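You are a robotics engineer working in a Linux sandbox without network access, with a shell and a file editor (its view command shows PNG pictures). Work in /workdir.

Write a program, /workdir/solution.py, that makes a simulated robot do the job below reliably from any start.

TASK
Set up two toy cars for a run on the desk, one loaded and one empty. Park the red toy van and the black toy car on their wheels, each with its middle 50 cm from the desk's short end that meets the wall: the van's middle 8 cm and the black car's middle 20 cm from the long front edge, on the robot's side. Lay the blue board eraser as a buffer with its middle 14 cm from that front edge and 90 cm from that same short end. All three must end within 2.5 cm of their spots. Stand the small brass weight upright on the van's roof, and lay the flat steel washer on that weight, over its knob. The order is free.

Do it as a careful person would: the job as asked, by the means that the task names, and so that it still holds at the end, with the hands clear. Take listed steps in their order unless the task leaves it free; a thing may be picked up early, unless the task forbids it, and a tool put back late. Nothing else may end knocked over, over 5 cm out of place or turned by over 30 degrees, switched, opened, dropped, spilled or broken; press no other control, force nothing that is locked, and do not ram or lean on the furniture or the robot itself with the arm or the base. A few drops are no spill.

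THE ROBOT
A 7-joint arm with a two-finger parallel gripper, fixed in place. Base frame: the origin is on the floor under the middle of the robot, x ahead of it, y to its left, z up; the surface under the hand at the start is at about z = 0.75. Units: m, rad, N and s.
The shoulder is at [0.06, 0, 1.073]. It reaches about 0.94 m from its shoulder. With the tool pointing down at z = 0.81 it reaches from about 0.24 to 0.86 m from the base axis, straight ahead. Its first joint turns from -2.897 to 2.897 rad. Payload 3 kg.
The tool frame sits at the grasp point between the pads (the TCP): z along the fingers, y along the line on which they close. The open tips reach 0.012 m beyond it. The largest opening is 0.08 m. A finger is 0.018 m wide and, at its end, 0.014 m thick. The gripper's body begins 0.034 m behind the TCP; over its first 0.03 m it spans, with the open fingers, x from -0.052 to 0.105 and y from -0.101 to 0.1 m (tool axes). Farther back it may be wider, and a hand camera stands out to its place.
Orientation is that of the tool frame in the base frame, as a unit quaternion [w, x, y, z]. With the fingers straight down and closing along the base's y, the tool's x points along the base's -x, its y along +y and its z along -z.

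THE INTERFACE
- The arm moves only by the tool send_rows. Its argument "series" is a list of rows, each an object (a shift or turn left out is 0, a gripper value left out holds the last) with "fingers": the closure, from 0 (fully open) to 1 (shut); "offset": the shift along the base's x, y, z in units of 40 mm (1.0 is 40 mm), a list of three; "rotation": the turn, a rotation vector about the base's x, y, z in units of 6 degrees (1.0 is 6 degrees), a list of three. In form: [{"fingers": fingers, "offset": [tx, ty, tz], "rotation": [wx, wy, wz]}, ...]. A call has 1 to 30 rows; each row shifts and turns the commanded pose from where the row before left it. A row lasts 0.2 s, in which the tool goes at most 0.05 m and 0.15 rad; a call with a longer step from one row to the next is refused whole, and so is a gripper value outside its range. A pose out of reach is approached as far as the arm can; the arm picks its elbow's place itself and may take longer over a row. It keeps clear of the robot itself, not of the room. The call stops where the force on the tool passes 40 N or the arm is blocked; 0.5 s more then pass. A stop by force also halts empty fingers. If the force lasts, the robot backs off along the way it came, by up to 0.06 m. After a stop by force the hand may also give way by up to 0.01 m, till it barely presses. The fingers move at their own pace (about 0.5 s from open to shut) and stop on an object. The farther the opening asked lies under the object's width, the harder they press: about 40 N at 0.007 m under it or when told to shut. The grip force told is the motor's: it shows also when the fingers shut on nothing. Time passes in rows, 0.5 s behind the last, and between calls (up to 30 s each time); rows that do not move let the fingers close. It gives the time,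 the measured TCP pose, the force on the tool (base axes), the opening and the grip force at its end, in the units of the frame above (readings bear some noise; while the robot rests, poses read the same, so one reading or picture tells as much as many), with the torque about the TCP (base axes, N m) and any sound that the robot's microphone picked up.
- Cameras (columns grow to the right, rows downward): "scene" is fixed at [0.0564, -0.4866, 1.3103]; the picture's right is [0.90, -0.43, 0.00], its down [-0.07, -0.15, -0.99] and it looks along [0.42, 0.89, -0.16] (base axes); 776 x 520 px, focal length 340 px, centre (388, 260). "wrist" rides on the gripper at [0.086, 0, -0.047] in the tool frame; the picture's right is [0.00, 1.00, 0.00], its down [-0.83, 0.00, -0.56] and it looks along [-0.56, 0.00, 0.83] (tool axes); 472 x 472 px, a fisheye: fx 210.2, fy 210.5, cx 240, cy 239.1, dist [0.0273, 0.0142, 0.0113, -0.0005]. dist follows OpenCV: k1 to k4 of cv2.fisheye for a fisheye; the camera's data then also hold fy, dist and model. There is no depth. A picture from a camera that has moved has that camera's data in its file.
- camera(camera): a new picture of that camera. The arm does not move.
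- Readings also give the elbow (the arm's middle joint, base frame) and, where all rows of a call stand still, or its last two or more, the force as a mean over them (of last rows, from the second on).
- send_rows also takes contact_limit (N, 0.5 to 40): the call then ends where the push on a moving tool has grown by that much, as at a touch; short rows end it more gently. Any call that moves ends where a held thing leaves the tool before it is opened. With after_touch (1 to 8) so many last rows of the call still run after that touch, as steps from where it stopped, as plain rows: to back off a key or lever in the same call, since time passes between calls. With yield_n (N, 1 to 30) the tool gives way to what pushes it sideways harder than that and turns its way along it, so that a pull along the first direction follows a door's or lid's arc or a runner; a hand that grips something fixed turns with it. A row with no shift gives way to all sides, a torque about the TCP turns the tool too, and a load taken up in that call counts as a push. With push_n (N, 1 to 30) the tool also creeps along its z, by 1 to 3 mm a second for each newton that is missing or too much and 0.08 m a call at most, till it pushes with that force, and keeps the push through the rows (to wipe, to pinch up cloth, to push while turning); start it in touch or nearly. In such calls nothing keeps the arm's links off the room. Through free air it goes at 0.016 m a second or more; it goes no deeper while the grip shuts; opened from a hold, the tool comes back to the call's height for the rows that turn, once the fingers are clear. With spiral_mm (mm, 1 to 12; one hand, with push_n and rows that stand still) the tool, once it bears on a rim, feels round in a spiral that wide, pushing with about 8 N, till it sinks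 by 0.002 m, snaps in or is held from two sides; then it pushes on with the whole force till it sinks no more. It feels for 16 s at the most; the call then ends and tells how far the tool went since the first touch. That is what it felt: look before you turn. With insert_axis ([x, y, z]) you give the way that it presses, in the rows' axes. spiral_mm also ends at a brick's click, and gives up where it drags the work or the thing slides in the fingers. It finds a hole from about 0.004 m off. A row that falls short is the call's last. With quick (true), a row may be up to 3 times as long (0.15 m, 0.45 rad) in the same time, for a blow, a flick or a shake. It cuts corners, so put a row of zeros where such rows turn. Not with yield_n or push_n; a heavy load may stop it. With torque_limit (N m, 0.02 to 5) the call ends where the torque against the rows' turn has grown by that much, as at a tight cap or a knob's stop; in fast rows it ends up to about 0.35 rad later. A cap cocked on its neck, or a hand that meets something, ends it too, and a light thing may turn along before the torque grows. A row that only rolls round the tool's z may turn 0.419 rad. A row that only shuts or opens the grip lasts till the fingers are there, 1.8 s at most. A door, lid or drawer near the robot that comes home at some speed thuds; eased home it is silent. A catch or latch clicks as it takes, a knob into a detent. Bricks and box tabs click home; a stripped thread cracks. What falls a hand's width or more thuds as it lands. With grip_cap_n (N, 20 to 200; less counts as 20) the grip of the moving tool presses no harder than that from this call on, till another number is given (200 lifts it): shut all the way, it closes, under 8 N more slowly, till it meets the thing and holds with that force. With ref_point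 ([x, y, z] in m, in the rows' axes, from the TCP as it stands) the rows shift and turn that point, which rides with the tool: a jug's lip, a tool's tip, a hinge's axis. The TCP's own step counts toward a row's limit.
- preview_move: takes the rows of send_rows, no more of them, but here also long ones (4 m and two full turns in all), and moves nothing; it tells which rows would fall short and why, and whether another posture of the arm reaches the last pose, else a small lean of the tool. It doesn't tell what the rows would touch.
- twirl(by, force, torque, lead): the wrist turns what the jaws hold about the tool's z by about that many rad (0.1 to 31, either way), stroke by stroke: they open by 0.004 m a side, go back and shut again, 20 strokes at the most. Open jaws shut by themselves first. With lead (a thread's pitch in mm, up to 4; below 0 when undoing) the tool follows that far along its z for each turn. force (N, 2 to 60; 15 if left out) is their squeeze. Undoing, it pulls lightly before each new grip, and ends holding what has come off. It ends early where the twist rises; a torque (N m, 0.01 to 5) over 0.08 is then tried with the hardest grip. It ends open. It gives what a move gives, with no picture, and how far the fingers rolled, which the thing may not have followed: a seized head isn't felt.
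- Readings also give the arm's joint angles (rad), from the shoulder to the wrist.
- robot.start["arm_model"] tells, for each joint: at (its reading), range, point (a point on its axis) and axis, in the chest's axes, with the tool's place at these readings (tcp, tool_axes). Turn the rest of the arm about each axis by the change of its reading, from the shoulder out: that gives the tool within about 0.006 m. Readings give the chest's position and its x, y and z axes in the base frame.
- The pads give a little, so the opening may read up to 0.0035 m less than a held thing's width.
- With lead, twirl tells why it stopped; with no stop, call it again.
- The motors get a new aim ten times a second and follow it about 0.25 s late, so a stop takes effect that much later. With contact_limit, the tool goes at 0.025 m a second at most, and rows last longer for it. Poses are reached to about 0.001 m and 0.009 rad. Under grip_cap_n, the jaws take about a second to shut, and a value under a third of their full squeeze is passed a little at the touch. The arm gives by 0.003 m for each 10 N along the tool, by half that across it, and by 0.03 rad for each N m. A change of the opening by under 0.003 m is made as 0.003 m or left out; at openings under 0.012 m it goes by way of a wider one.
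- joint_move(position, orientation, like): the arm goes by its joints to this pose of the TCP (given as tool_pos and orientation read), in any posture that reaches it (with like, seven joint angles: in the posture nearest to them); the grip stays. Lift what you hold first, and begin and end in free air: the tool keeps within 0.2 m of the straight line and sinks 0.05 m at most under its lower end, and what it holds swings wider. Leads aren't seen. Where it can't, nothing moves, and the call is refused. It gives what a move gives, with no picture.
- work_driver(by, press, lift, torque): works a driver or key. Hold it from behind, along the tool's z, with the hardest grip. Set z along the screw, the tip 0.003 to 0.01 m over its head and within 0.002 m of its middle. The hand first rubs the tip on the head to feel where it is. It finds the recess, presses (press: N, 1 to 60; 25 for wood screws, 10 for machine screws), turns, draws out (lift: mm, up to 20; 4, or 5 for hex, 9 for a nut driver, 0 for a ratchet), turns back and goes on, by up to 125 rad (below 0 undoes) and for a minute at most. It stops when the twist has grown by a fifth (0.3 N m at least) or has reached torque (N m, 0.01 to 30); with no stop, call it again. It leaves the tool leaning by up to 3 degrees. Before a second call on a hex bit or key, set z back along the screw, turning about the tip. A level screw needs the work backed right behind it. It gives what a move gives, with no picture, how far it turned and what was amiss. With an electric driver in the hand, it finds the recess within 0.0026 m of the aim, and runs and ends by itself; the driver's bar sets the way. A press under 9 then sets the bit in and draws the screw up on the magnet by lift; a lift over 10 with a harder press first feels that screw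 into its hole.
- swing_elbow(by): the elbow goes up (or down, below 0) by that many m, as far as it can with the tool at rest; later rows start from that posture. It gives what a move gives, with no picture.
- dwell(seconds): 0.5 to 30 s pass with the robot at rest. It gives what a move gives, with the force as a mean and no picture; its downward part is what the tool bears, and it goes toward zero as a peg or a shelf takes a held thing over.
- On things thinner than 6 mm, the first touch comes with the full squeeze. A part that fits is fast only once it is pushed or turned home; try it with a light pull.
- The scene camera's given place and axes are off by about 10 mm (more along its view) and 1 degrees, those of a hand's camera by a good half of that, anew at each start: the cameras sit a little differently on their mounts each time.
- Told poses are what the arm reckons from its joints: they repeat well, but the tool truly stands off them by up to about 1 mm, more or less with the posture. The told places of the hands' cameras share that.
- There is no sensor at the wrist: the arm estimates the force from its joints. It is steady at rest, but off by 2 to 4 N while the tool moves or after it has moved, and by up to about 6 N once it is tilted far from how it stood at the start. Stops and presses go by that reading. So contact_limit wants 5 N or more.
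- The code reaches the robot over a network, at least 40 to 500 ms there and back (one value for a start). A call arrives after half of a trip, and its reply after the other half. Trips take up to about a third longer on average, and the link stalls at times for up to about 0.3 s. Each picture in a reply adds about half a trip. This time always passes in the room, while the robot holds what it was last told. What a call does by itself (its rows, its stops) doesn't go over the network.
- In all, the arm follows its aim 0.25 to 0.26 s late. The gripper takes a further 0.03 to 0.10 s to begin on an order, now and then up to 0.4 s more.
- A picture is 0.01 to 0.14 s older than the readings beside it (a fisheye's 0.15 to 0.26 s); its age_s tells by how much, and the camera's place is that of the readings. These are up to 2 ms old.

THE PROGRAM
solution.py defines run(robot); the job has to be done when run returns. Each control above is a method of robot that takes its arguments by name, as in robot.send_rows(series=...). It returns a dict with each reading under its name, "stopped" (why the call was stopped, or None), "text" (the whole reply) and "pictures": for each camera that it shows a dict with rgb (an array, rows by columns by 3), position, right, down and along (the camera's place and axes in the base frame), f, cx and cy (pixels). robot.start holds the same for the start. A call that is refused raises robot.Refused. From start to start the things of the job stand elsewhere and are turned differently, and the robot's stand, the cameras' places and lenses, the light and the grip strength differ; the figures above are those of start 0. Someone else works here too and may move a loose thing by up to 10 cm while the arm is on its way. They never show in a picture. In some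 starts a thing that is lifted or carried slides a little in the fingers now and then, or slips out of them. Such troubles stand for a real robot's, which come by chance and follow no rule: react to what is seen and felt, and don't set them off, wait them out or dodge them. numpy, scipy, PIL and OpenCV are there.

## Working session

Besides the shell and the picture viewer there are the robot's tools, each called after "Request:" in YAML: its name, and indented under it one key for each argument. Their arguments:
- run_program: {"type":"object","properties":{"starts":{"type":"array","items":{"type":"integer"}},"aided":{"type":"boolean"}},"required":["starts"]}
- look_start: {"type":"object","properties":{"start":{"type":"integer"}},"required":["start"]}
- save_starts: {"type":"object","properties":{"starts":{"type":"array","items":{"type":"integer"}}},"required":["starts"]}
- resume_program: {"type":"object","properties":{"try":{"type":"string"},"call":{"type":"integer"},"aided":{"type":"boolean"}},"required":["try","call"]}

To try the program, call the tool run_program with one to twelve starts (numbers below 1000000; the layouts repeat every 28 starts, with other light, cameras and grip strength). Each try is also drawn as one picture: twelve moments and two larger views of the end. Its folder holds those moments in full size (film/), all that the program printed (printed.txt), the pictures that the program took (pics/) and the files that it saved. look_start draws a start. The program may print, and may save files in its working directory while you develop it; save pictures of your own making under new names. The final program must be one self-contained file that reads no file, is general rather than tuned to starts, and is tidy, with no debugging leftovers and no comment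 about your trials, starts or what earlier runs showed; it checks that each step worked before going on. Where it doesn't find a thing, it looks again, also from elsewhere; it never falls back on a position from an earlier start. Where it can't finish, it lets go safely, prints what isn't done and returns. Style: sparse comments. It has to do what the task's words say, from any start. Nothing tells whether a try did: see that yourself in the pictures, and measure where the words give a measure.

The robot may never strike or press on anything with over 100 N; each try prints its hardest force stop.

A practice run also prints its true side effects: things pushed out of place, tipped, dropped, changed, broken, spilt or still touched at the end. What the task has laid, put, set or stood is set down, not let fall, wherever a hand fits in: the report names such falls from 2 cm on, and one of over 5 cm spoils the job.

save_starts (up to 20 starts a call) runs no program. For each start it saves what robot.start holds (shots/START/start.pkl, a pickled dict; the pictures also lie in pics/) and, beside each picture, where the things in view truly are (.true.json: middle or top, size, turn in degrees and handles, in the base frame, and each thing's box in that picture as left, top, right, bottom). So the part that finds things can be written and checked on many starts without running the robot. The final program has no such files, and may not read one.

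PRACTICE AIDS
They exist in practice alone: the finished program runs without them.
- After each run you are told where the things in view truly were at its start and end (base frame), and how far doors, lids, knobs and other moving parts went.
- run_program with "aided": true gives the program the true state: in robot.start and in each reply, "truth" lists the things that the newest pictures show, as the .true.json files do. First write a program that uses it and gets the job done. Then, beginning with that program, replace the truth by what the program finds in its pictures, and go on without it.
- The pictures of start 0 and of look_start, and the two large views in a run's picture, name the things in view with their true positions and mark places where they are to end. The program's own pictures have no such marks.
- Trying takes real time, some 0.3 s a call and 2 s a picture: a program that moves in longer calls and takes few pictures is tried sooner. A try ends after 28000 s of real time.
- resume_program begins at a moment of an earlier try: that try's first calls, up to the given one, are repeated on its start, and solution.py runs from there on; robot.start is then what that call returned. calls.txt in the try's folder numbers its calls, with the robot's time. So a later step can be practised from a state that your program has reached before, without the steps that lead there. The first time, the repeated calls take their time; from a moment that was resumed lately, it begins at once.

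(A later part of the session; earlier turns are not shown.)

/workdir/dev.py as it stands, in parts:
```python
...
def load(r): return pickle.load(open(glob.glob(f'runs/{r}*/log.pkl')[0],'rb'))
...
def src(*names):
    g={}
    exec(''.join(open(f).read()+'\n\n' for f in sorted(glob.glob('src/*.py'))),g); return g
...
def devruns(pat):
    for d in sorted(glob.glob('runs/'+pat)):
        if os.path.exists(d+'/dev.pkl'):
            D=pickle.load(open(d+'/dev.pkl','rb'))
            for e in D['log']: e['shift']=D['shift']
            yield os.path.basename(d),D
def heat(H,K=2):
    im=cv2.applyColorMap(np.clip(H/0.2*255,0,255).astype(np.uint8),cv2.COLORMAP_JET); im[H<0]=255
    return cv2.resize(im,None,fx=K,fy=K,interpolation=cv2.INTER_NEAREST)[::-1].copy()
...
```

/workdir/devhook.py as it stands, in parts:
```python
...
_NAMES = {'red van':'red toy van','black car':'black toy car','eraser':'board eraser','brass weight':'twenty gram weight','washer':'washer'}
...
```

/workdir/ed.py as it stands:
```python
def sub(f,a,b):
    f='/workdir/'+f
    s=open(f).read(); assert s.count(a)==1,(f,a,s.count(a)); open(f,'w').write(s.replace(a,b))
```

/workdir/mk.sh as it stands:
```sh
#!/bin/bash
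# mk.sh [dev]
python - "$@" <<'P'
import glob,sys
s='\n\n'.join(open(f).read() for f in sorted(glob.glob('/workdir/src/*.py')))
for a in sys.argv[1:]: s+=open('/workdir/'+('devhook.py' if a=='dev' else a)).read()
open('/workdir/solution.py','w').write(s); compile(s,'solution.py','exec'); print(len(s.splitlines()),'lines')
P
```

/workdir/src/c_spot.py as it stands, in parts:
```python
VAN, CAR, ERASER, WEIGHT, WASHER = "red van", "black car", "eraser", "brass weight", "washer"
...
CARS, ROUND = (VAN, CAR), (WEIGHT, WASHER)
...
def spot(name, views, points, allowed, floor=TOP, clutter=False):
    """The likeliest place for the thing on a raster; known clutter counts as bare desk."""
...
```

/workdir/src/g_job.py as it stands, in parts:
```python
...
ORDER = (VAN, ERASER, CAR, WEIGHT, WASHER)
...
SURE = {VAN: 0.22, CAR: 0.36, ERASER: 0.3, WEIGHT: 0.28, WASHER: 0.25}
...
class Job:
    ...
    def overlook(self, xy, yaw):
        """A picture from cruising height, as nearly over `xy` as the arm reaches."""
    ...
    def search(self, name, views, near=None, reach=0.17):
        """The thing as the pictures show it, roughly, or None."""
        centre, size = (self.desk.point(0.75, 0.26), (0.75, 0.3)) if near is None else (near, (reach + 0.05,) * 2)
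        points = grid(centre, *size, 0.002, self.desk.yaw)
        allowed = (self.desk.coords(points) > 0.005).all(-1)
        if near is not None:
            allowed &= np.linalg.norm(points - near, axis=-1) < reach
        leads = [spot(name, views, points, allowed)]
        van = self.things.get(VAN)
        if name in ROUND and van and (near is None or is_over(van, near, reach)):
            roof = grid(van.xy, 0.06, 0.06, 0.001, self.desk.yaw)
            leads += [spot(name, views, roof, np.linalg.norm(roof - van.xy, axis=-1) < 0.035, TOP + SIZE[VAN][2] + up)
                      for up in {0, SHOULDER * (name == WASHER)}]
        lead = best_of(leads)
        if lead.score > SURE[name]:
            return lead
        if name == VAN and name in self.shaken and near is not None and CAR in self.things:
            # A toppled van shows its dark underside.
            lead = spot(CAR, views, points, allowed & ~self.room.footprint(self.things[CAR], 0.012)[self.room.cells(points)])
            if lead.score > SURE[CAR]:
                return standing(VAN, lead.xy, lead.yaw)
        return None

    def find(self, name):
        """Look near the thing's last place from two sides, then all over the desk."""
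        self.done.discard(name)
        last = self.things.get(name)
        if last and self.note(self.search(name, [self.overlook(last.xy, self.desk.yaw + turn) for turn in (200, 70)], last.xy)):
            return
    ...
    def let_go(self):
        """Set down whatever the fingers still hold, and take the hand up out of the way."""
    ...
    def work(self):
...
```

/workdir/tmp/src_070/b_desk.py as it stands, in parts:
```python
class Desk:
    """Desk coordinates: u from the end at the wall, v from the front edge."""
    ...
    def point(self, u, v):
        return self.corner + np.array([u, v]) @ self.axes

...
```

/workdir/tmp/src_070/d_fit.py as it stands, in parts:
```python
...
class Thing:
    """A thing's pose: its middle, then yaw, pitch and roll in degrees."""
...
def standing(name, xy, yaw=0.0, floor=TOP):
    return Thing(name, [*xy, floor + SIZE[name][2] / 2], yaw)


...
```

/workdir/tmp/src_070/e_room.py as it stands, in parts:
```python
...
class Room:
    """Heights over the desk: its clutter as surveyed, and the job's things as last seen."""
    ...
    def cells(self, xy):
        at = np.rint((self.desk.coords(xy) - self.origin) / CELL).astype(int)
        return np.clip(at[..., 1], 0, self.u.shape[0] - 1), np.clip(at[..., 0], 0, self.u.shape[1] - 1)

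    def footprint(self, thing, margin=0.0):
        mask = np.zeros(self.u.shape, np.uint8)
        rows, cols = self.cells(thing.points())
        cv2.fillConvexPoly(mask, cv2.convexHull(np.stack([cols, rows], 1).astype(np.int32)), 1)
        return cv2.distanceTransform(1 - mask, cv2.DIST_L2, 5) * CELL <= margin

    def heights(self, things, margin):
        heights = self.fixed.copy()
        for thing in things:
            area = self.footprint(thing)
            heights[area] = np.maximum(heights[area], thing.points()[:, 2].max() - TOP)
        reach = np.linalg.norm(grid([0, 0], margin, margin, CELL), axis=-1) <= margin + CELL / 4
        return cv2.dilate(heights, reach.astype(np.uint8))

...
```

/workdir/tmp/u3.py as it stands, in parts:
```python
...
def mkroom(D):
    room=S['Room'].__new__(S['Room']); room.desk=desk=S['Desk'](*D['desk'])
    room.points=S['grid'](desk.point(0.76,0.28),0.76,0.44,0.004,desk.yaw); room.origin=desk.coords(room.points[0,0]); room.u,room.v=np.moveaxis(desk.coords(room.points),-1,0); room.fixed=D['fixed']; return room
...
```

```bash
cd /workdir && sed -n 245,325p src/g_job.py && cat src/e_room.py
```

```text
                return fit(lying, views, (0, 1, 3))
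            if thing.score > CLEAR_FIT:
                self.shaken.discard(thing.name)
        if thing.name == WASHER and thing.aloft and thing.lean < 14 and shows_brass(views, thing, 0.004):
            self.things[WEIGHT] = standing(WEIGHT, thing.xy, 0, TOP + SIZE[VAN][2])
        return thing

    def examine(self, name):
        """The thing's pose from a close look; it is searched for where it has gone."""
        for _ in range(5):
            if name not in self.things:
                self.find(name)
            guess = self.things[name]
            grasps = self.grasps(guess)
            view = self.look_down(guess, *(grasps[0].pose[3:] if grasps else [self.desk.yaw + 90]))
            lead = self.search(name, [view], guess.xy, 0.06) or guess
            if not lead.is_near(guess):
                self.note(lead)
                continue
            thing = self.sight(lead, view)
            if thing.score > CLEAR_FIT:
                return self.note(thing)
            self.find(name)
        raise Mishap(f"the {name} could not be made out")

    # Handling

    def grasps(self, thing, ignore=None):
        """Ways to take the thing, the best first."""
        name = thing.name
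        if name == WASHER:
            tips = max(TOP, thing.place[2] - 0.003)
        elif name in CARS and thing.lean > 45:
            tips = TOP + 0.002
        else:
            tips = TIP_HEIGHT[name] + (thing.points()[:, 2].min() if thing.aloft else TOP)
        under = {WEIGHT: VAN, WASHER: WEIGHT}.get(name) if thing.aloft else None
        others = self.others(name, ignore, under)
        maps = [(price, self.room.heights(others, margin)) for price, margin in ((0, 0.012), (0.7, 0.008), (2, 0.004), (6, 0.0))]
        found = []
        for cost, yaw, tilt, slide, width in grip_options(thing, self.desk.yaw + 90, self.is_on_rim(thing)):
            yaw = usable_yaw(yaw, thing.xy)
            place = np.r_[thing.xy + (slide + 0.009 * np.sin(np.radians(tilt))) * heading(yaw), tips + tip_depth(tilt)]
            stretch = strain(place, yaw, tilt)
            cost += 500 * stretch
            missed = sum(np.linalg.norm(place - old[:3]) < 0.03 and abs(yaw - old[3]) + abs(tilt - old[4]) < 8
                         for old in self.misses)
            for tight, gap in ((0, 0.008), (0.6, 0.004)):
                opening = min(0.08, width + 2 * gap + 0.06 * abs(np.sin(np.radians(skew(thing, yaw)))))
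                points = place + hand_points(opening) @ attitude(yaw, tilt).T
                price = next((price for price, heights in maps if self.room.lift(heights, points) < 0.002), None)
                if price is not None and cost < 12 and stretch < STRETCH:
                    found.append(Grasp(cost + tight + price + missed, np.r_[place, yaw, tilt], opening, width))
        return sorted(found, key=lambda grasp: grasp.cost)

    def is_on_rim(self, thing):
        return self.desk.coords(thing.xy)[1] < RIM + 0.006

    def has_gone(self, thing):
        """A last look before the grip; a thing that seemed gone before and is still there is merely hidden."""
        if self.doubted and self.doubted.name == thing.name and self.doubted.distance(thing) < 0.003:
            return False
        seen = fit(thing, [self.arm.look()], (0, 1))
        gone = seen.score < 0.15 or seen.distance(thing) > (0.012 if thing.name == WEIGHT or thing.lean > 45 else 0.007)
        self.doubted = thing if gone else None
        return gone

    def best_grasp(self, thing):
        grasps = self.grasps(thing)
        if not grasps:
            raise Mishap(f"there is no room to take the {thing.name}")
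        return grasps[0]

    def pick(self, thing):
        arm, name = self.arm, thing.name
        _, pose, opening, width = self.best_grasp(thing)
        height = thing.points()[:, 2].max() - (pose[2] - tip_depth(pose[4]))
        self.travel(pose + [0, 0, height + 0.016, 0, 0])
        if name != WASHER and not thing.aloft and self.has_gone(thing):
            raise Mishap(f"the {name} has moved")
        self.handled = name
CELL = 0.004
CLUTTER = 0.025
WALL = 0.5
HEADROOM = 0.006
CARRY = 0.012
CRUISE = 0.975
RIM = 0.032  # width of the desk's rounded front edge


def span(a, b, step):
    return np.linspace(a, b, int(np.ceil(abs(b - a) / step)) + 1)


def hand_points(opening):
    """Points on the underside of the hand and the wrist, in tool axes."""
    parts = [corners([-0.032, 0, 0.032], span(-0.102, 0.102, 0.016), [-0.034]),
             corners([-0.032, 0.032], span(-0.102, 0.102, 0.03), [-0.07, -0.1]),
             corners(span(0.05, 0.105, 0.015), [-0.016, 0, 0.016], [-0.034]),
             corners([-0.052], span(-0.05, 0.05, 0.02), [-0.055, -0.1]),
             disc(0.05, -0.13)[::2], disc(0.085, -0.17)[::2], disc(0.065, -0.22)[::2], disc(0.055, -0.28)[::2]]
    for side in (-1, 1):
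        parts.append(corners([-0.009, 0, 0.009], side * (opening / 2 + np.array([0, 0.007, 0.014])), [TIP]))
        parts.append(corners([-0.011, 0, 0.011], [side * (opening / 2 + 0.026)], [-0.015]))
    return np.vstack(parts)


def strain(place, yaw, tilt, reserve=0.0):
    """By how many metres a tool pose asks too much of the arm's length or of its last joint; 0 in reach."""
    along = attitude(yaw, tilt)[:, 2]
    wrist = place - 0.207 * along
    radial = np.arctan2(wrist[..., 1], wrist[..., 0])
    arm = wrist - lifted(0.06 * np.stack([np.cos(radial), np.sin(radial)], -1), 1.073)
    length = np.hypot(arm @ along, np.linalg.norm(np.cross(arm, along), axis=-1) - 0.088)
    twist = np.abs(yaw - np.degrees(radial) - 45) - 160
    return np.maximum(length + reserve - 0.708, 0) + np.maximum(0.3 - length, 0) + 0.002 * np.maximum(twist, 0)


def overreaches(start, end):
    """Whether the straight way between two poses asks more of the arm than its ends do."""
    strains = [strain(pose[:3], *pose[3:]) for pose in np.linspace(start, end, 25)]
    return max(strains) > max(strains[0], strains[-1]) + 0.001


class Room:
    """Heights over the desk: its clutter as surveyed, and the job's things as last seen."""

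    def __init__(self, desk, views):
        self.desk = desk
        self.points = grid(desk.point(0.76, 0.28), 0.76, 0.44, CELL, desk.yaw)
        self.origin = desk.coords(self.points[0, 0])
        self.u, self.v = np.moveaxis(desk.coords(self.points), -1, 0)
        wood = [ramp(np.abs(v.red), 0.2, 0.1) * ramp(np.abs(v.yellow), 0.3, 0.15) * v.plain() for v in views]
        clutter = ~(fuse(views, wood, self.points, TOP + 0.003, 2.0) > 0.25) & (self.v > RIM + 0.004) & (self.u > 0.04)
        may_rise = ndimage.binary_dilation(clutter, iterations=3) | (self.v > 0.5)
        self.fixed = np.maximum(np.where(clutter, CLUTTER, -1), self.carve(views, may_rise)).astype(np.float32)
        self.fixed[self.u < 0.02] = WALL

    def carve(self, views, may_rise):
        """Tall things are dark: keep the places in the air that look dark from every side."""
        darks = [cv2.morphologyEx((v.light < -0.45).astype(np.float32), cv2.MORPH_CLOSE, np.ones((9, 9))) for v in views]
        levels = np.arange(0.05, 0.2, 0.01)
        solid = []
        for level in levels:
            seen = dark = 0
            for view, image in zip(views, darks):
                value, clear = np.moveaxis(view.sample(np.dstack([image, view.clear]), lifted(self.points, TOP + level)), -1, 0)
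                seen, dark = seen + (clear > 0.99), dark + (clear > 0.99) * value
            solid.append((seen >= 3) & (dark > 0.85 * seen) & may_rise & (self.v > 0.1))
        labels, _ = ndimage.label(ndimage.binary_opening(np.array(solid), np.ones((3, 3, 3))))
        # A small patch afloat is only where dark things line up.
        real = np.bincount(labels.ravel()) >= 150
        real[labels[0]] = True
        return np.where(real[labels] & (labels > 0), levels[:, None, None] + 0.01, -1).max(0)

    def erase(self, thing):
        """Take one of the job's things out of the fixed clutter."""
        self.fixed[self.footprint(thing, 0.005)] = -1
        clutter = self.fixed > 0
        self.fixed[self.footprint(thing, 0.014) & ~ndimage.binary_opening(clutter, np.ones((3, 3)))] = -1

    def cells(self, xy):
        at = np.rint((self.desk.coords(xy) - self.origin) / CELL).astype(int)
        return np.clip(at[..., 1], 0, self.u.shape[0] - 1), np.clip(at[..., 0], 0, self.u.shape[1] - 1)

    def footprint(self, thing, margin=0.0):
        mask = np.zeros(self.u.shape, np.uint8)
        rows, cols = self.cells(thing.points())
        cv2.fillConvexPoly(mask, cv2.convexHull(np.stack([cols, rows], 1).astype(np.int32)), 1)
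        return cv2.distanceTransform(1 - mask, cv2.DIST_L2, 5) * CELL <= margin

    def heights(self, things, margin):
        heights = self.fixed.copy()
        for thing in things:
            area = self.footprint(thing)
            heights[area] = np.maximum(heights[area], thing.points()[:, 2].max() - TOP)
        reach = np.linalg.norm(grid([0, 0], margin, margin, CELL), axis=-1) <= margin + CELL / 4
        return cv2.dilate(heights, reach.astype(np.uint8))

    def lift(self, heights, points):
        """How far these points would have to rise to clear everything."""
        return (heights[self.cells(points)] + HEADROOM - (points[..., 2] - TOP)).max(-1)

    def route(self, things, body, start, end, rolls):
        """Tool poses that take the hand and its load low over the desk, from just above `start` to above `end`."""
        yaw, tilt = start[3:]
        above = max(0, start[2] + (body @ attitude(yaw, tilt)[2]).min() - TOP)
        place = start[:3] - [0, 0, above]
        step = 2 * CELL
        here, there = self.desk.coords(place), self.desk.coords(end)
        low = np.floor((np.minimum(np.minimum(here, there) - 0.15, [9, 0.04]) - here) / step)
        high = np.ceil((np.maximum(here, there) + 0.15 - here) / step)
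        lattice = here + step * np.stack(np.meshgrid(np.arange(low[0], high[0] + 1), np.arange(low[1], high[1] + 1)), -1)
        xy, v = self.desk.corner + lattice @ self.desk.axes, lattice[..., 1]
        turns = round((end[3] - yaw) / 15)
        yaws = yaw + 15.0 * np.arange(min(turns, 0) - 6, max(turns, 0) + 7)
        maps = [np.pad(self.heights(things, margin), 100, mode="edge") for margin in (0.004, 0.016)]
        row, col = np.rint((lattice[0, 0] - self.origin)[::-1] / CELL).astype(int) + 100
        lifts = np.full((2, len(yaws), *v.shape), CARRY)
        costs = np.zeros(lifts.shape[1:])
        for k, angle in enumerate(yaws):
            points = body @ attitude(angle, tilt).T
            shifts = np.rint(points[:, :2] @ self.desk.axes.T / CELL).astype(int) + [col, row]
            for (c, r), z in zip(shifts, points[:, 2] + place[2] - TOP):
                for lift, heights in zip(lifts[:, k], maps):
                    np.maximum(lift, heights[r:r + 2 * len(v):2, c:c + 2 * v.shape[1]:2] + HEADROOM - z, out=lift)
            askew = abs(np.sin(np.radians(angle - self.desk.yaw))) * rolls
            costs[k] = 1 + askew + (6 + 6 * askew) * ramp(v, 0.085, 0.03) + 3000 * strain(lifted(xy, place[2]), angle, tilt)
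        first = (6 - min(turns, 0), -int(low[1]), -int(low[0]))
        lifts[0][first] = CARRY + above
        extra = (lifts - CARRY) / 0.02
        costs += 4 * extra[0] + extra[0] ** 2 + 1.5 * extra[1]
        last = (first[0] + turns, *np.rint((there - lattice[0, 0])[::-1] / step).astype(int))
        k, r, c = cheapest_way(costs, first, last)
        way = np.column_stack([xy[r, c], ndimage.maximum_filter1d(lifts[0][k, r, c], 5), yaws[k]])
        way = np.vstack([way[:1], ndimage.uniform_filter1d(way, 3, axis=0), [*end[:2], way[-1, 2], end[3]]])
        way[0, 2] = way[1, 2]
        return np.column_stack([way + [0, 0, place[2], 0], np.full(len(way), tilt)])


def cheapest_way(costs, first, last):
    """Indices of the cheapest chain of neighbouring cells through layers of cost."""
    index = np.arange(costs.size).reshape(costs.shape)
    links = [(index[:-1], index[1:], 1.5), (index[:, :-1], index[:, 1:], 1.0), (index[:, :, :-1], index[:, :, 1:], 1.0),
             (index[:, :-1, :-1], index[:, 1:, 1:], 1.42), (index[:, :-1, 1:], index[:, 1:, :-1], 1.42)]
    a, b, length = (np.concatenate([np.broadcast_to(link[i], link[0].shape).ravel() for link in links]) for i in range(3))
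    graph = csr_matrix((length * (costs.flat[a] + costs.flat[b]), (a, b)), (costs.size,) * 2)
    previous = dijkstra(graph, directed=False, indices=index[last], return_predecessors=True)[1]
    chain = [index[first]]
    while chain[-1] != index[last]:
        chain.append(previous[chain[-1]])
    return np.unravel_index(chain, costs.shape)
```

```bash
cd /workdir && cat src/f_arm.py && cat devhook.py && cat tmp/u2.py && cat ed.py
```

```text
class Mishap(Exception):
    """A step went wrong; things have to be looked at anew."""


class Arm:
    """Every move starts from the measured pose. A pose is x, y, z, yaw and tilt."""

    def __init__(self, robot):
        self.robot = robot
        self.mount = np.zeros(6)
        self.shifts = []
        self.load = None
        self.note(robot.start)

    def note(self, reading):
        self.reading, joints = reading, reading["joint angles"]
        self.place = np.array(reading["tool_pos"])
        self.axes = from_quaternion(reading["orientation"])
        self.opening, self.squeezes = reading["gripper_width"], reading["finger_force"] > 2
        self.yaw = wrap(bearing(self.axes[:, 1]) - 90, bearing(self.place) - np.degrees(joints[6]))
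        self.tilt = float(np.degrees(np.arcsin(self.axes[2, 0])))
        self.pose = np.r_[self.place, self.yaw, self.tilt]
        self.wound = abs(joints[2]) > 1.4 or abs(joints[4]) > 1.8

    def send(self, rows, **limits):
        self.note(self.robot.send_rows(series=rows, **limits))
        stopped = self.reading["stopped"]
        if self.load and (self.opening < 0.8 * self.load or not self.squeezes or "left the tool" in (stopped or "")):
            self.load = None
            raise Mishap("it slipped from the fingers")
        return not stopped

    def follow(self, poses, step=0.035, **limits):
        """Go through the poses; False where the arm was stopped."""
        path = [self.pose]
        for pose in poses:
            leg = pose - path[-1]
            count = max(1, int(np.ceil(max(np.linalg.norm(leg[:3]) / step, np.linalg.norm(leg[3:]) / 6.5))))
            path.extend(np.linspace(path[-1], pose, count + 1)[1:])
        path = np.array(path + [path[-1]])
        axes = Rotation.from_matrix([self.axes] + [attitude(*pose[3:]) for pose in path[1:]])
        turns = (axes[1:] * axes[:-1].inv()).as_rotvec(degrees=True)
        turns /= np.maximum(1, np.linalg.norm(turns, axis=1, keepdims=True) / 8.4)
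        rows = [{"offset": (shift / 0.04).tolist(), "rotation": (turn / 6).tolist()}
                for shift, turn in zip(np.diff(path[:, :3], axis=0), turns)]
        return all(self.send(rows[k:k + 30], **limits) for k in range(0, len(rows), 30))

    def move(self, *poses, step=0.035, **limits):
        if not self.follow(poses, step, **limits):
            raise Mishap("the arm was stopped")

    def settle(self, pose, within=0.0006):
        for _ in range(5):
            off = np.abs(self.pose - pose)
            if np.hypot(*off[:2]) < within and off[2] < 0.002 and off[3] < 1.5:
                break
            self.move(pose, step=0.005)
        if np.linalg.norm(self.place - pose[:3]) > 0.004:
            raise Mishap("the arm does not get there")

    def rise(self, by, step=0.01):
        self.move(self.pose + [0, 0, by, 0, 0], step=step)

    def cruise(self, pose):
        """Go up and over to a high pose, drawing in first where a turn would overreach."""
        self.move(np.r_[self.place[:2], max(CRUISE, self.place[2]), self.pose[3:]], step=0.022)
        if self.wound:
            self.unwind()
        if overreaches(self.pose, pose):
            self.move(*(np.r_[0.55 * heading(bearing(end)), pose[2], end[3], min(end[4], 30)] for end in (self.pose, pose)))
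        self.move(pose)
        if abs(self.reading["joint angles"][2]) > 0.3:
            self.note(self.robot.swing_elbow(by=0.3))

    def unwind(self):
        """Bring shoulder and wrist back from their far sides, where the joints soon run out."""
        side = bearing(self.place)
        place = np.r_[0.5 * heading(side), CRUISE + 0.06]
        self.move(np.r_[place, self.yaw, 0.0])
        cos, sin = heading(side / 2).tolist()
        like = [float(np.radians(side)), -0.3, 0.0, 2.5, 0.0, 0.9, 0.0]
        self.note(self.robot.joint_move(position=place.tolist(), orientation=[0.0, -sin, cos, 0.0], like=like))

    def lower(self, pose, step=0.001, force=5):
        """Go down with care; True where something was touched."""
        return not self.follow([pose], step, contact_limit=force)

    def grip(self, opening):
        self.load = None
        self.send([{"fingers": float(np.clip(1 - opening / 0.08, 0, 1))}, {}, {}], grip_cap_n=20)

    def look(self, picture=None):
        picture = picture or self.robot.camera(camera="wrist")["pictures"]["wrist"]
        self.shifts.append(self.place + self.axes @ LENS - picture["position"])
        return View(picture, self.reading, self.mount, np.median(self.shifts[:12], 0))


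def skew(thing, yaw):
    """The angle by which a car on its wheels swivels as the fingers close on it."""
    return wrap(yaw - thing.yaw, period=90) * (thing.name in CARS and thing.lean < 14)


class Hold:
    """A thing in the fingers, given in tool axes; the pads centre and square it between them."""

    def __init__(self, thing, pose, opening):
        tool = attitude(*pose[3:])
        thing = Thing(thing.name, thing.place, thing.yaw + skew(thing, pose[3]), thing.pitch, thing.roll)
        self.name, self.lean, self.opening = thing.name, thing.lean, opening
        self.middle = (thing.place - pose[:3]) @ tool * [1, 0, 1]
        self.axes = tool.T @ thing.axes
        self.points = self.middle + (thing.points() - thing.place) @ tool
        self.width = np.ptp(self.points[:, 1])

    def body(self, gap=0.0):
        return np.vstack([self.points, hand_points(self.opening + 2 * gap)])

    def pose(self, xy, floor, yaw, tilt):
        """The tool pose that rests the thing on this floor with its middle over `xy`."""
        tool = attitude(yaw, tilt)
        return np.r_[xy - (tool @ self.middle)[:2], floor - (self.points @ tool[2]).min(), yaw, tilt]

    def below(self, pose):
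        """The thing as it would stand on the desk under a hand at this pose."""
        tool = attitude(*pose[3:])
        return standing(self.name, pose[:2] + (tool @ self.middle)[:2], bearing(tool @ self.axes[:, 0]))

    def face(self, view, slide=0.0):
        """A held washer's top face; only that shows, as its sides mirror the desk."""
        place = view.tcp + view.tool @ (self.middle + [slide, 0, 0]) + [0, 0, SIZE[self.name][2] / 2]
        return Thing(self.name, place, bearing(view.tool[:, 0]))

    def slide(self, view):
        """How far a washer has slid along the pads."""
        face = self.face(view)
        return (fit(face, [view], (0, 1)).place - face.place) @ view.tool[:, 0]

    def is_level(self, view, slide):
        """A washer that has swivelled in the pads no longer shows its ring in place; the knob hides part of the far side."""
        face, across = self.face(view, slide), np.linspace(-0.005, 0.005, 5)
        far, near = (mean_over(WASHER, [view], face, [side], across, 0) for side in (-0.0085, 0.0085))
        return far > 0.3 and near > 0.85


import sys as _sys, pickle as _pickle, traceback as _tb, time as _time
_real_run = run
_NAMES = {'red van':'red toy van','black car':'black toy car','eraser':'board eraser','brass weight':'twenty gram weight','washer':'washer'}
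class _Spy:
    def __init__(s, robot):
        s._r = robot; s.start = robot.start; s.Refused = robot.Refused; s.log = []; s.T = {}; s.last = robot.start; s.n = 0; s.job = None; s.maxf = 0
        for t in robot.start.get('truth', []): s.T[t['name']] = t
    def __getattr__(s, k):
        f = getattr(s._r, k)
        def g(**kw):
            r = f(**kw); s.n += 1
            for t in r.get('truth', []): s.T[t['name']] = t
            if k == 'camera':
                st = [x.name for x in _tb.extract_stack() if x.name in _TR]
                a = s.job.arm
                s.log.append(dict(tag='/'.join(st[-3:]), pic=r['pictures']['wrist'], truth=r.get('truth', []), all=dict(s.T), pos=s.last['tool_pos'], quat=s.last['orientation'], w=s.last['gripper_width'], yaw=a.yaw, tilt=a.tilt, call=s.n, t=s.last['time_s']))
            elif 'tool_pos' in r:
                q0 = s.last['joint angles']; q1 = r['joint angles']; s.last = r
                if (abs(q0[2]) > 1.4 or abs(q0[4]) > 1.8) != (abs(q1[2]) > 1.4 or abs(q1[4]) > 1.8): print('      WOUND#%d' % s.n, k, r['tool_pos'], r['joint angles'], [x.name for x in _tb.extract_stack() if x.name in _TR][-2:])
                if r['stopped'] and 'as much as was asked' not in r['stopped']: print('      stop#%d' % s.n, r['stopped'][:90], r['tool_pos'], r['wrist_force'], r['gripper_width'])
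                elif r['stopped']: print('      touch#%d' % s.n, [x.name for x in _tb.extract_stack() if x.name in _TR][-1:], 'z%.1f' % ((r['tool_pos'][2] - TOP) * 1000), r['wrist_force'])
                if 'out of reach' in r['text'] and k == 'send_rows': print('      REACH#%d' % s.n, r['tool_pos'], r['joint angles'])
                for key in r:
                    if 'sound' in key or 'hear' in key: print('      SOUND#%d' % s.n, r[key])
            return r
        return g
_TR = 'learn_desk survey find examine sight pick carry set_down release put_aside park load_van crown_weight thread let_go right recheck glance'.split()
def _fmt(x):
    if isinstance(x, Thing):
        s = '%s(%.4f %.4f %.4f y%.0f l%.0f s%.2f)' % (x.name, *x.place, x.yaw, x.lean, x.score)
        T = _spy.T.get(_NAMES[x.name])
        if T: s += '[err %s y%.0f tl%d]' % (np.round((x.place - T['centre']) * 1000, 1), wrap(x.yaw - T['yaw']) * (x.name not in ROUND), T['tilt'])
        return s
    if isinstance(x, np.ndarray): return np.array2string(x, precision=4, suppress_small=True) if x.size < 7 else ''
    if isinstance(x, (list, tuple)): return '' if len(x) and isinstance(x[0], View) else '(' + ' '.join(map(_fmt, x[:3])) + ')'
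    if isinstance(x, View): return ''
    if isinstance(x, Hold): return x.name
    return '%.4g' % x if isinstance(x, float) else str(x)
def _trace(k):
    f = getattr(Job, k)
    def g(self, *a, **kw):
        _spy.job = self; n = _spy.n
        try: r = f(self, *a, **kw)
        except Exception as e:
            print('  #%d-%d %s %s RAISED %r' % (n, _spy.n, k, _fmt(a[0]) if a else '', e)); raise
        r2 = r
        if isinstance(r, Hold): r2 = r.middle
        if k == "has_gone" and not r or k == 'search' and r and len(a) > 2 and np.linalg.norm(r.xy - a[2]) < 0.015: return r
        print('  #%d-%d t%.0f p%d %s %s -> %s | %s w%.4f' % (n, _spy.n, _spy.last['time_s'], len(_spy.log), k, (a[0].name if isinstance(a[0], (Thing, Hold)) else _fmt(a[0])) if a else '', _fmt(r2), _fmt(self.arm.pose) if k in ('pick', 'carry', 'release') else '', self.arm.opening), '%.0fN' % self.arm.reading['finger_force'] if k in ('pick', 'carry') else '')
        return r
    setattr(Job, k, g)
for _k in 'learn_desk search find sight pick carry release put_aside has_gone roll'.split():
    if hasattr(Job, _k): _trace(_k)
_seat = Hold.slide
def _s2(self, view):
    r = _seat(self, view); T = _spy.T.get('washer'); print('      slide %.1f mid' % (r * 1000), np.round(self.middle * 1000, 1), T and np.round((T['centre'] - view.tcp) @ view.tool * 1000, 1)); return r
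Hold.slide = _s2
_lg = Job.let_go
def _l2(self):
    if _sys.exc_info()[0] not in (None, Mishap): print(_tb.format_exc())
    _lg(self)
Job.let_go = _l2
_wk = Job.work
def _w2(self):
    try: _wk(self)
    except Exception: print('  ' + _tb.format_exc().replace('\n', '\n  ')); raise
Job.work = _w2
_route = Room.route
def _r2(self, *a):
    W = _route(self, *a); uv = self.desk.coords(W[:, :2]); w = W - [0, 0, a[2][2], 0, 0]
    if 'in_the_way' in [x.name for x in _tb.extract_stack()]: return W
    print('      route', ' '.join('(%.2f %.2f h%.0f y%.0f)' % (*uv[i], w[i, 2] * 1000, w[i, 3]) for i in np.linspace(0, len(w) - 1, 7).astype(int)), 'maxlift %.0f n%d' % (w[:, 2].max() * 1000, (w[:, 2] > CARRY + 0.004).sum())); return W
Room.route = _r2
def run(robot):
    global _spy
    _spy = _Spy(robot); o = _sys.stdout; _sys.stdout = open('out.txt', 'w'); t = _time.process_time()
    try: _real_run(_spy)
    except Exception: print(_tb.format_exc())
    finally:
        j = _spy.job
        _sys.stdout.close(); _sys.stdout = o
        if j is not None and j.desk is not None:
            _pickle.dump(dict(log=_spy.log, mount=j.arm.mount, shift=np.median(j.arm.shifts[:12], 0), desk=(j.desk.corner, j.desk.yaw), fixed=j.room and j.room.fixed), open('dev.pkl', 'wb'))
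        L = open('out.txt').read().splitlines()
        print(' / '.join(l for l in L if not l.startswith(' '))[-300:], 't%.0f calls %d pics %d cpu %.0f' % (_spy.last['time_s'], _spy.n, len(_spy.log), _time.process_time() - t))
import sys,time; sys.path.insert(0,'.'); sys.path.insert(0,'tmp')
from dev import *
S=src(); job=replay(S,'072_start90252')
job.misses=[]
for n in list(job.things):
    if n in S['GOAL'] and n!='black car': job.things[n]=job.at_goal(n)
t=job.things['black car']=S['standing']('black car',[.7208,.3779],-36)
np.set_printoptions(precision=3,suppress=True)
for g in job.grasps(t)[:4]: print(g)
print(job.helpful_roll(t))
job.misses=[job.grasps(t)[0].pose]; t0=time.time()
print(job.helpful_roll(t), time.time()-t0)
for turn in (0,180): print([(round(r[0],1),np.round(np.linalg.norm(r[2]),2)) for r in job.rolls(t,S['heading'](t.yaw+turn))])
# far-out cases
job.misses=[]
for off, far, side in [(15, 0.962, 13), (35, 0.952, 15), (47, 0.92, 16), (48, 0.955, 16), (60, 0.93, 16), (68, 0.90, 16), (-20, 0.955, 11), (75, 0.905, 16),(0,.97,12),(0,.98,12)]:
    t=job.things['black car']=S['standing']('black car',far*S['heading'](side),side-off)
    print(off,far,len(job.grasps(t)),job.helpful_roll(t))
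def sub(f,a,b):
    f='/workdir/'+f
    s=open(f).read(); assert s.count(a)==1,(f,a,s.count(a)); open(f,'w').write(s.replace(a,b))
```

```bash
cd /workdir && python - <<'P'
from ed import sub
sub('src/g_job.py','''                return standing(VAN, lead.xy, lead.yaw)
        return None
''','''                return standing(VAN, lead.xy, lead.yaw)
        if name == CAR and near is None:
            # Against dark clutter, the black car has no outline till that is left out.
            lead = spot(CAR, views, points, allowed, clutter=self.room.heights([], 0.004)[self.room.cells(points)] > 0)
            if lead.score > SURE[CAR] + 0.05:
                return lead
        return None
''')
P
sed -n 325,348p src/g_job.py; python - <<'P'
import pickle
D=pickle.load(open('/workdir/tmp/j90252.pkl','rb')); print(D.keys()); 
for k,v in D.items(): print(k, type(v), v.keys() if isinstance(v,dict) else v)
P
sed -n 190,205p runs/072_start90252/calls.txt | cut -c1-200; cat dev.py | head -80
```

```text
        _, pose, opening, width = self.best_grasp(thing)
        height = thing.points()[:, 2].max() - (pose[2] - tip_depth(pose[4]))
        self.travel(pose + [0, 0, height + 0.016, 0, 0])
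        if name != WASHER and not thing.aloft and self.has_gone(thing):
            raise Mishap(f"the {name} has moved")
        self.handled = name
        self.done.discard(name)
        self.misses.append(pose)
        arm.grip(opening)
        arm.settle(pose + [0, 0, height + 0.006, 0, 0])
        # A washer on the desk is so flat that the tips have to feel for the top.
        feel = pose[2] - tip_depth(pose[4]) < TOP + 0.001
        touched = arm.lower(pose - [0, 0, 0.004, 0, 0], 0.0005) if feel else arm.lower(pose, 0.004, 7)
        if touched and arm.place[2] > pose[2] + 0.002:
            raise Mishap("the fingers landed on something")
        if feel:
            arm.rise(0.0004)
        arm.grip(0)
        if not 0.65 * width < arm.opening < width + 0.002:
            raise Mishap(f"the fingers did not get the {name}")
        self.misses.pop()
        if name in CARS and thing.lean < 14:
            # Fingers that closed on after a slip would shoot the car away.
            arm.grip(arm.opening - 0.004)
dict_keys(['mount', 'desk', 'room'])
mount <class 'numpy.ndarray'> [ 0.00546454 -0.00051294 -0.00557313 -0.00604899 -0.0039419  -0.00303857]
desk <class 'dict'> dict_keys(['corner', 'yaw', 'axes'])
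room <class 'dict'> dict_keys(['points', 'origin', 'u', 'v', 'fixed'])
190 386.7 s send_rows
191 386.9 s camera
192 393.0 s send_rows
193 394.2 s send_rows
194 394.4 s camera
195 397.9 s send_rows
196 404.4 s send_rows
197 405.3 s swing_elbow
198 405.4 s camera
199 406.8 s send_rows
200 409.3 s send_rows
201 410.2 s swing_elbow
202 412.5 s send_rows
203 412.7 s camera
204 416.1 s send_rows
205 417.6 s send_rows
import pickle,cv2,numpy as np,glob
def load(r): return pickle.load(open(glob.glob(f'runs/{r}*/log.pkl')[0],'rb'))
def proj(p,X):
    d=(np.asarray(X,float)-p['position'])@np.array([p['right'],p['down'],p['along']]).T
    r=np.hypot(d[...,0],d[...,1]);t=np.arctan2(r,d[...,2]);k=p['dist'];t2=t*t
    s=t*(1+t2*(k[0]+t2*(k[1]+t2*(k[2]+t2*k[3]))))/np.maximum(r,1e-9)
    return np.stack([p['cx']+p['f']*s*d[...,0],p['cy']+p['fy']*s*d[...,1]],-1)
def crop(im,c,h,n=300): return cv2.resize(cv2.getRectSubPix(np.ascontiguousarray(im[:,:,::-1]),(2*h,2*h),(float(c[0]),float(c[1]))),(n,n),interpolation=cv2.INTER_CUBIC)
def sheet(ims,k,f='tmp/w.png'):
    ims=list(ims)
    while len(ims)%k: ims.append(np.zeros_like(ims[0]))
    cv2.imwrite(f,np.vstack([np.hstack(ims[i:i+k]) for i in range(0,len(ims),k)]))
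def deskframe(e):
    D=e['all']['oak desk']; a=np.radians(D['yaw']);v=np.array([np.cos(a),np.sin(a)]);u=np.array([np.sin(a),-np.cos(a)])
    return np.array(D['centre'][:2])-v*D['size'][0]/2-u*D['size'][1]/2,u,v
def src(*names):
    g={}
    exec(''.join(open(f).read()+'\n\n' for f in sorted(glob.glob('src/*.py'))),g); return g
def mkview(S,e,m):
    v=S['View'](e['pic'],dict(tool_pos=e['pos'],orientation=e['quat'],gripper_width=e['w']),m,e.get('shift',np.zeros(3))); v.rgb=e['pic']['rgb']; return v
import os
def runs(pat='00[589]*'):
    for d in sorted(glob.glob('runs/'+pat)):
        r=os.path.basename(d); f=glob.glob(f'tmp/mount_{r}.pkl') or glob.glob(f'tmp/mount_{r[:3]}.pkl')
        if os.path.exists(d+'/log.pkl') and f:
            L=pickle.load(open(d+'/log.pkl','rb'))
            from scipy.spatial.transform import Rotation
            sh=np.median([e['pos']+Rotation.from_quat(np.roll(e['quat'],-1)).apply([0.0857,0,-0.0467])-e['pic']['position'] for e in L[:13]],0)
            for e in L: e['shift']=sh
            yield r,L,pickle.load(open(f[0],'rb'))
NAMES={'red van':'red toy van','black car':'black toy car','eraser':'board eraser','brass weight':'twenty gram weight','washer':'washer'}
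np.set_printoptions(suppress=True,precision=2,linewidth=200)
def overlay(S,v,things,h=None,n=300,cue=None):
    c=v.project(things[0].place)
    if h is None: h=int(max(np.abs(v.project(p)-c).max() for _,p in things[0].parts())*1.35)+3
    src=v.rgb if cue is None else np.dstack([cue*255]*3)
    im=crop(np.clip(src,0,255).astype(np.uint8),c,h,n)
    for t,col in zip(things,((0,255,0),(255,0,255),(255,255,0))):
        for _,p in t.parts():
            q=cv2.convexHull(v.project(p))[:,0]; q=((q-c+h-0.5+0.5)*n/(2*h)-0.5)
            for a,b in zip(q,np.roll(q,1,0)):
                for s in np.arange(0,1,8/max(8,np.linalg.norm(a-b))): cv2.circle(im,tuple(int(x) for x in a+(b-a)*s),1,col,-1)
    return im
def truthing(S,n,T): return S['standing'](n,T['centre'][:2],T['yaw'],T['foot_top_z'][0] if T['foot_top_z'][0]>0.76 else 0.75)
def devruns(pat):
    for d in sorted(glob.glob('runs/'+pat)):
        if os.path.exists(d+'/dev.pkl'):
            D=pickle.load(open(d+'/dev.pkl','rb'))
            for e in D['log']: e['shift']=D['shift']
            yield os.path.basename(d),D
def heat(H,K=2):
    im=cv2.applyColorMap(np.clip(H/0.2*255,0,255).astype(np.uint8),cv2.COLORMAP_JET); im[H<0]=255
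    return cv2.resize(im,None,fx=K,fy=K,interpolation=cv2.INTER_NEAREST)[::-1].copy()
def surveys(pat='0*'):
    for r,L,m in runs('009*'):
        c,u,v=deskframe(L[0]); yield r,[e for e in L if e['tag']=='survey'],m,c
    for r,D in devruns(pat): yield r,[e for e in D['log'] if e['tag'].startswith('learn')],D['mount'],D['desk'][0]
import json
def cleanrun(S,r):
    "pictures of a run without the dev hook: list of (call, picture, reading)"
    from scipy.spatial.transform import Rotation
    fs=sorted(glob.glob('runs/%s/pics/*wrist.png'%r),key=lambda f:int(os.path.basename(f).split('_')[0]))
    calls=[0]+[int(l.split()[0]) for l in open('runs/%s/calls.txt'%r) if l.strip().endswith('camera')]
    M=np.array([[0,1,0],[-0.829,0,-0.5592],[-0.5592,0,0.829]]).T
    out=[]
    for c,f in zip(calls,fs):
        p=json.load(open(f[:-3]+'json')); p={k:np.array(v) if isinstance(v,list) else v for k,v in p.items()}; p['rgb']=cv2.imread(f)[:,:,::-1]
        R=Rotation.from_matrix(np.array([p['right'],p['down'],p['along']]).T@M.T)
        out.append((c,p,dict(tool_pos=p['position']-R.apply(S['LENS']),orientation=np.roll(R.as_quat(),1),gripper_width=0.08)))
    return out
def replay(S,r,n_end=None):
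    "a Job after learn_desk, fed with the pictures of a run"
    P=cleanrun(S,r); job=S['Job'].__new__(S['Job']); job.things={}; job.done=set(); job.room=None; mount=np.zeros(6); it=iter(P[1:])
    mk=lambda e: S['View'](e[1],e[2],mount,np.zeros(3))
    class A: pass
    job.arm=A(); job.arm.place=P[0][2]['tool_pos']; job.arm.robot=A(); job.arm.robot.start={'pictures':{'wrist':None}}; job.arm.look=lambda p=None: mk(P[0])
    job.seen=[]
    def over(*a): job.seen.append(mk(next(it))); return job.seen[-1]
    job.overlook=over; job.learn_desk(); job.P=P; job.mk=mk; job.mount=mount
    return job
```

```bash
cd /workdir && cat > exp_15.py <<'P'


import pickle as _pk
def _real_run(robot):
    r = robot.send_rows(series=[{}]); robot.start = r
    job = Job(robot); robot.job = job
    D = _pk.load(open('/workdir/tmp/j90252.pkl', 'rb'))
    job.arm.mount[:] = D['mount']
    job.desk = Desk(D['desk']['corner'], D['desk']['yaw'])
    room = job.room = Room.__new__(Room); room.__dict__.update(D['room']); room.desk = job.desk
    for u in (0.5, 0.9): job.overlook(job.desk.point(u, 0.14), job.desk.yaw + 90)
    for n in ORDER:
        T = _spy.T[_NAMES[n]]; job.things[n] = Thing(n, T['centre'], T['yaw'] * (n not in ROUND)); print('  ##', n, T['centre'], T['yaw'])
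    true = job.things[CAR]
    if _FORCE:
        job.misses = [np.r_[true.xy, 0.77, 500, 0]]
    else:
        job.things[CAR] = standing(CAR, job.desk.point(0.6, 0.1), 0)
    job.shaken.add(CAR)
    job.work(); job.let_go()
    print('left', [n for n in ORDER if n not in job.done])
_FORCE = False
P
./mk.sh dev exp_15.py
```

```text
1586 lines
```

Request:
resume_program:
  try: "072_start90252"
  call: 198
  aided: true

```text
start 90252: the program ran to its end; ended at 1117 s after 370 calls; force stops 0; side effects: none; picture: runs/074_start90252/film.png
truly, at the start (base frame, m): red toy van middle [0.513, 0.18, 0.764], turned 45.0 degrees; oak desk middle [0.717, 0.384, 0.375], turned 45.0 degrees; black toy car middle [0.757, 0.354, 0.762], turned -17.0 degrees; board eraser middle [0.307, 0.443, 0.764], turned 45.0 degrees; twenty gram weight middle [0.606, 0.1, 0.758], turned 114.0 degrees; washer middle [0.626, 0.077, 0.751], turned -137.0 degrees
truly, at the end (base frame, m): red toy van middle [0.212, 0.466, 0.764], turned -45.0 degrees; oak desk middle [0.717, 0.384, 0.375], turned 45.0 degrees; black toy car middle [0.714, 0.385, 0.762], turned -35.0 degrees; board eraser middle [0.538, 0.224, 0.764], turned -135.0 degrees; twenty gram weight middle [0.203, 0.472, 0.782], turned -156.0 degrees; washer middle [0.202, 0.471, 0.785], turned -158.0 degrees; kit leaflet middle [0.407, 0.634, 0.751], its own corners [[0.418, 0.543, 0.75], [0.496, 0.614, 0.751], [0.397, 0.724, 0.75], [0.319, 0.653, 0.75]], 100% lying open; microphone head middle [0.504, 0.511, 0.87], turned to -0.0 degrees (shut 0.0, open 35.0); desk microphone middle [0.504, 0.511, 0.8], turned 45.0 degrees; top right desk drawer middle [0.437, 0.444, 0.614], slid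 to 0.0 (shut 0.0, open 0.4); phone home key middle [0.397, 0.751, 0.761], slid to -0.0 (shut 0.0, open 0.002); top left desk drawer middle [0.13, 0.751, 0.614], slid to 0.0 (shut 0.0, open 0.4); open bead bag middle [0.264, 0.853, 0.759]; pen middle [0.453, 0.781, 0.765], turned 48.0 degrees; mobile phone middle [0.444, 0.798, 0.755], turned 45.0 degrees; microphone cord middle [0.582, 0.645, 0.781]
truly, parts that move: microphone mute key slides from 0 (shut) to 2 (open) mm: -0 at the start, -0 to -0 on the way, -0 at the end; microphone head turns from 0 (shut) to 35 (open) degrees: -0 at the start, -0 to -0 on the way, -0 at the end; red van front left wheel turns from 0 (shut) to 360 (open) degrees: -3.8 at the start, -7.5 to -3.8 on the way, -7.5 at the end; top right desk drawer slides from 0 (shut) to 400 (open) mm: 0 at the start, 0 to 0 on the way, 0 at the end; phone home key slides from 0 (shut) to 2 (open) mm: -0 at the start, -0 to -0 on the way, -0 at the end; top left desk drawer slides from 0 (shut) to 400 (open) mm: 0 at the start, 0 to 0 on the way, 0 at the end; monitor screen turns from 0 (shut) to 15 (open) degrees: -0 at the start, -0 to -0 on the way, -0 at the end; red van rear left wheel turns from 0 (shut) to 360 (open) degrees: -4.4 at the start, -8.2 to -4.4 on the way, -8.2 at the end
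 is no room to take the black car / black car: there is no room to take the black car / black car: there is no room to take the black car / black car: there is no room to take the black car / black car: there is no room to take the black car / washer: it slipped from the fingers / left ['black car'] t1116 calls 370 pics 84 cpu 51
```

```bash
cd /workdir && cut -c1-220 runs/074_start90252/out.txt | head -60
```

```text
  ## red van [0.212, 0.466, 0.764] -45.0
  ## eraser [0.538, 0.224, 0.764] -135.0
  ## black car [0.714, 0.385, 0.762] -35.0
  ## brass weight [0.606, 0.1, 0.758] 114.0
  ## washer [0.626, 0.077, 0.751] -137.0
  #13-13 t421 p3 search black car -> None |  w0.0800 
  #21-21 t435 p5 search black car -> None |  w0.0800 
  #58-58 t489 p16 search black car -> black car(0.7106 0.3839 0.7600 y-45 l0 s0.62)[err [-3.4 -1.1 -2. ] y-10 tl0] |  w0.0800 
  #13-58 t489 p16 find black car -> None |  w0.0800 
  #64-64 t506 p17 sight red van -> red van(0.2126 0.4659 0.7620 y-45 l0 s0.58)[err [ 0.6 -0.1 -2. ] y-0 tl0] |  w0.0800 
  #67-67 t512 p18 search black car -> None |  w0.0800 
  #74-74 t525 p20 search black car -> black car(0.6990 0.2962 0.7600 y30 l0 s0.36)[err [-15.  -88.8  -2. ] y65 tl0] |  w0.0800 
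  #67-74 t525 p20 find black car -> None |  w0.0800 
  #78-78 t531 p21 search eraser -> eraser(0.5493 0.2353 0.7640 y45 l0 s0.56)[err [11.3 11.3  0. ] y180 tl0] |  w0.0800 
  #78-78 t531 p21 sight eraser -> eraser(0.5381 0.2232 0.7640 y45 l0 s0.79)[err [ 0.1 -0.8  0. ] y180 tl0] |  w0.0800 
  #85-85 t543 p23 search black car -> None |  w0.0800 
  #85-91 t556 p25 sight black car -> black car(0.6984 0.2942 0.7614 y215 l168 s0.40)[err [-15.6 -90.8  -0.6] y-110 tl0] |  w0.0800 
  #91-91 pick black car(0.6984 0.2942 0.7614 y215 l168 s0.40)[err [-15.6 -90.8  -0.6] y-110 tl0] RAISED Mishap('there is no room to take the black car')
black car: there is no room to take the black car
  #101-101 t574 p27 search black car -> None |  w0.0800 
  #101-107 t588 p29 sight black car -> black car(0.6995 0.2952 0.7614 y393 l168 s0.40)[err [-14.5 -89.8  -0.6] y68 tl0] |  w0.0800 
  #107-107 pick black car(0.6995 0.2952 0.7614 y393 l168 s0.40)[err [-14.5 -89.8  -0.6] y68 tl0] RAISED Mishap('there is no room to take the black car')
black car: there is no room to take the black car
  #117-117 t606 p31 search black car -> None |  w0.0800 
  #117-123 t620 p33 sight black car -> black car(0.6988 0.2941 0.7614 y576 l168 s0.42)[err [-15.2 -90.9  -0.6] y-109 tl0] |  w0.0800 
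  #123-123 pick black car(0.6988 0.2941 0.7614 y576 l168 s0.42)[err [-15.2 -90.9  -0.6] y-109 tl0] RAISED Mishap('there is no room to take the black car')
black car: there is no room to take the black car
  #133-133 t638 p35 search black car -> None |  w0.0800 
  #133-139 t652 p37 sight black car -> black car(0.6988 0.2942 0.7614 y576 l168 s0.42)[err [-15.2 -90.8  -0.6] y-109 tl0] |  w0.0800 
  #139-139 pick black car(0.6988 0.2942 0.7614 y576 l168 s0.42)[err [-15.2 -90.8  -0.6] y-109 tl0] RAISED Mishap('there is no room to take the black car')
black car: there is no room to take the black car
  #149-149 t669 p39 search black car -> None |  w0.0800 
  #149-155 t684 p41 sight black car -> black car(0.6996 0.2947 0.7614 y753 l168 s0.40)[err [-14.4 -90.3  -0.6] y68 tl0] |  w0.0800 
  #155-155 pick black car(0.6996 0.2947 0.7614 y753 l168 s0.40)[err [-14.4 -90.3  -0.6] y68 tl0] RAISED Mishap('there is no room to take the black car')
black car: there is no room to take the black car
  #165-165 t701 p43 search black car -> None |  w0.0800 
  #165-171 t715 p45 sight black car -> black car(0.6994 0.2951 0.7614 y753 l168 s0.40)[err [-14.6 -89.9  -0.6] y68 tl0] |  w0.0800 
  #171-171 pick black car(0.6994 0.2951 0.7614 y753 l168 s0.40)[err [-14.6 -89.9  -0.6] y68 tl0] RAISED Mishap('there is no room to take the black car')
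black car: there is no room to take the black car
  #181-181 t732 p47 search black car -> None |  w0.0800 
  #181-187 t746 p49 sight black car -> black car(0.6995 0.2951 0.7614 y752 l168 s0.40)[err [-14.5 -89.9  -0.6] y67 tl0] |  w0.0800 
  #187-187 pick black car(0.6995 0.2951 0.7614 y752 l168 s0.40)[err [-14.5 -89.9  -0.6] y67 tl0] RAISED Mishap('there is no room to take the black car')
black car: there is no room to take the black car
  #197-197 t763 p51 search black car -> None |  w0.0800 
  #197-203 t777 p53 sight black car -> black car(0.6995 0.2950 0.7614 y752 l168 s0.41)[err [-14.5 -90.   -0.6] y67 tl0] |  w0.0800 
  #203-203 pick black car(0.6995 0.2950 0.7614 y752 l168 s0.41)[err [-14.5 -90.   -0.6] y67 tl0] RAISED Mishap('there is no room to take the black car')
black car: there is no room to take the black car
  #215-215 t797 p55 search black car -> None |  w0.0800 
  #215-221 t811 p57 sight black car -> black car(0.6997 0.2951 0.7614 y752 l168 s0.40)[err [-14.3 -89.9  -0.6] y67 tl0] |  w0.0800 
  #221-221 pick black car(0.6997 0.2951 0.7614 y752 l168 s0.40)[err [-14.3 -89.9  -0.6] y67 tl0] RAISED Mishap('there is no room to take the black car')
black car: there is no room to take the black car
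  #233-233 t830 p59 search black car -> None |  w0.0800 
  #233-239 t845 p61 sight black car -> black car(0.6987 0.2942 0.7614 y936 l168 s0.41)[err [-15.3 -90.8  -0.6] y-109 tl0] |  w0.0800 
  #239-239 pick black car(0.6987 0.2942 0.7614 y936 l168 s0.41)[err [-15.3 -90.8  -0.6] y-109 tl0] RAISED Mishap('there is no room to take the black car')
black car: there is no room to take the black car
  #247-247 t861 p62 sight red van -> red van(0.2119 0.4658 0.7620 y-45 l0 s0.60)[err [-0.1 -0.2 -2. ] y-0 tl0] |  w0.0800 
  #256-256 t878 p64 sight brass weight -> brass weight(0.6064 0.0997 0.7583 y0 l0 s0.63)[err [ 0.4 -0.3  0.3] y-0 tl0] |  w0.0800 
  #256-265 t892 p65 pick brass weight -> [0.0004 0.     0.0049] | [  0.6065   0.0992   0.7632 -45.178    0.1058] w0.0146 19N
      route (1.04 0.10 h12 y-45) (0.97 0.18 h12 y-0) (0.89 0.23 h12 y45) (0.78 0.15 h12 y45) (0.67 0.13 h12 y45) (0.56 0.13 h12 y45) (0.49 0.08 h29 y45) maxlift 29 n9
  #265-270 t918 p65 carry brass weight -> None | [ 0.204   0.4761  0.7927 45.1342 -0.0879] w0.0146 20N
```

```bash
cd /workdir && cat > tmp/u4.py <<'P'
import sys,time; sys.path.insert(0,'.'); sys.path.insert(0,'tmp')
from dev import *
from u3 import mkroom
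from scipy import ndimage
S=src(); CAR='black car'
for r,D in devruns('074*'):
    room=mkroom(D); desk=room.desk; L=D['log']
    car=S['standing'](CAR,[.714,.385],-35); fp=S['standing'](CAR,[.699,.2962],30)
    H=room.fixed.copy(); im=heat(H,4)
    for t,c in ((car,(0,255,0)),(fp,(0,0,255))):
        m=cv2.resize(room.footprint(t).astype(np.uint8),None,fx=4,fy=4,interpolation=cv2.INTER_NEAREST)[::-1]
        cs,_=cv2.findContours(m.copy(),cv2.RETR_EXTERNAL,cv2.CHAIN_APPROX_NONE); cv2.drawContours(im,cs,-1,c,2)
    e=[e for e in L if e['tag'].endswith('find')][3]
    pic=cv2.resize(e['pic']['rgb'][:,:,::-1],(884,884))
    cv2.imwrite('tmp/w.png',cv2.resize(np.hstack([im,pic]),None,fx=.7,fy=.7))
    print([(i,e['tag'].split('/')[-1]) for i,e in enumerate(L[:30])])
P
python tmp/u4.py
```

```text
[(0, ''), (1, ''), (2, 'glance'), (3, 'find'), (4, 'find'), (5, 'survey'), (6, 'survey'), (7, 'survey'), (8, 'survey'), (9, 'survey'), (10, 'survey'), (11, 'survey'), (12, 'survey'), (13, 'survey'), (14, 'survey'), (15, 'survey'), (16, 'examine'), (17, 'glance'), (18, 'find'), (19, 'find'), (20, 'examine'), (21, 'glance'), (22, 'examine'), (23, 'sight'), (24, 'sight'), (25, 'glance'), (26, 'examine'), (27, 'sight'), (28, 'sight'), (29, 'glance')]
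```

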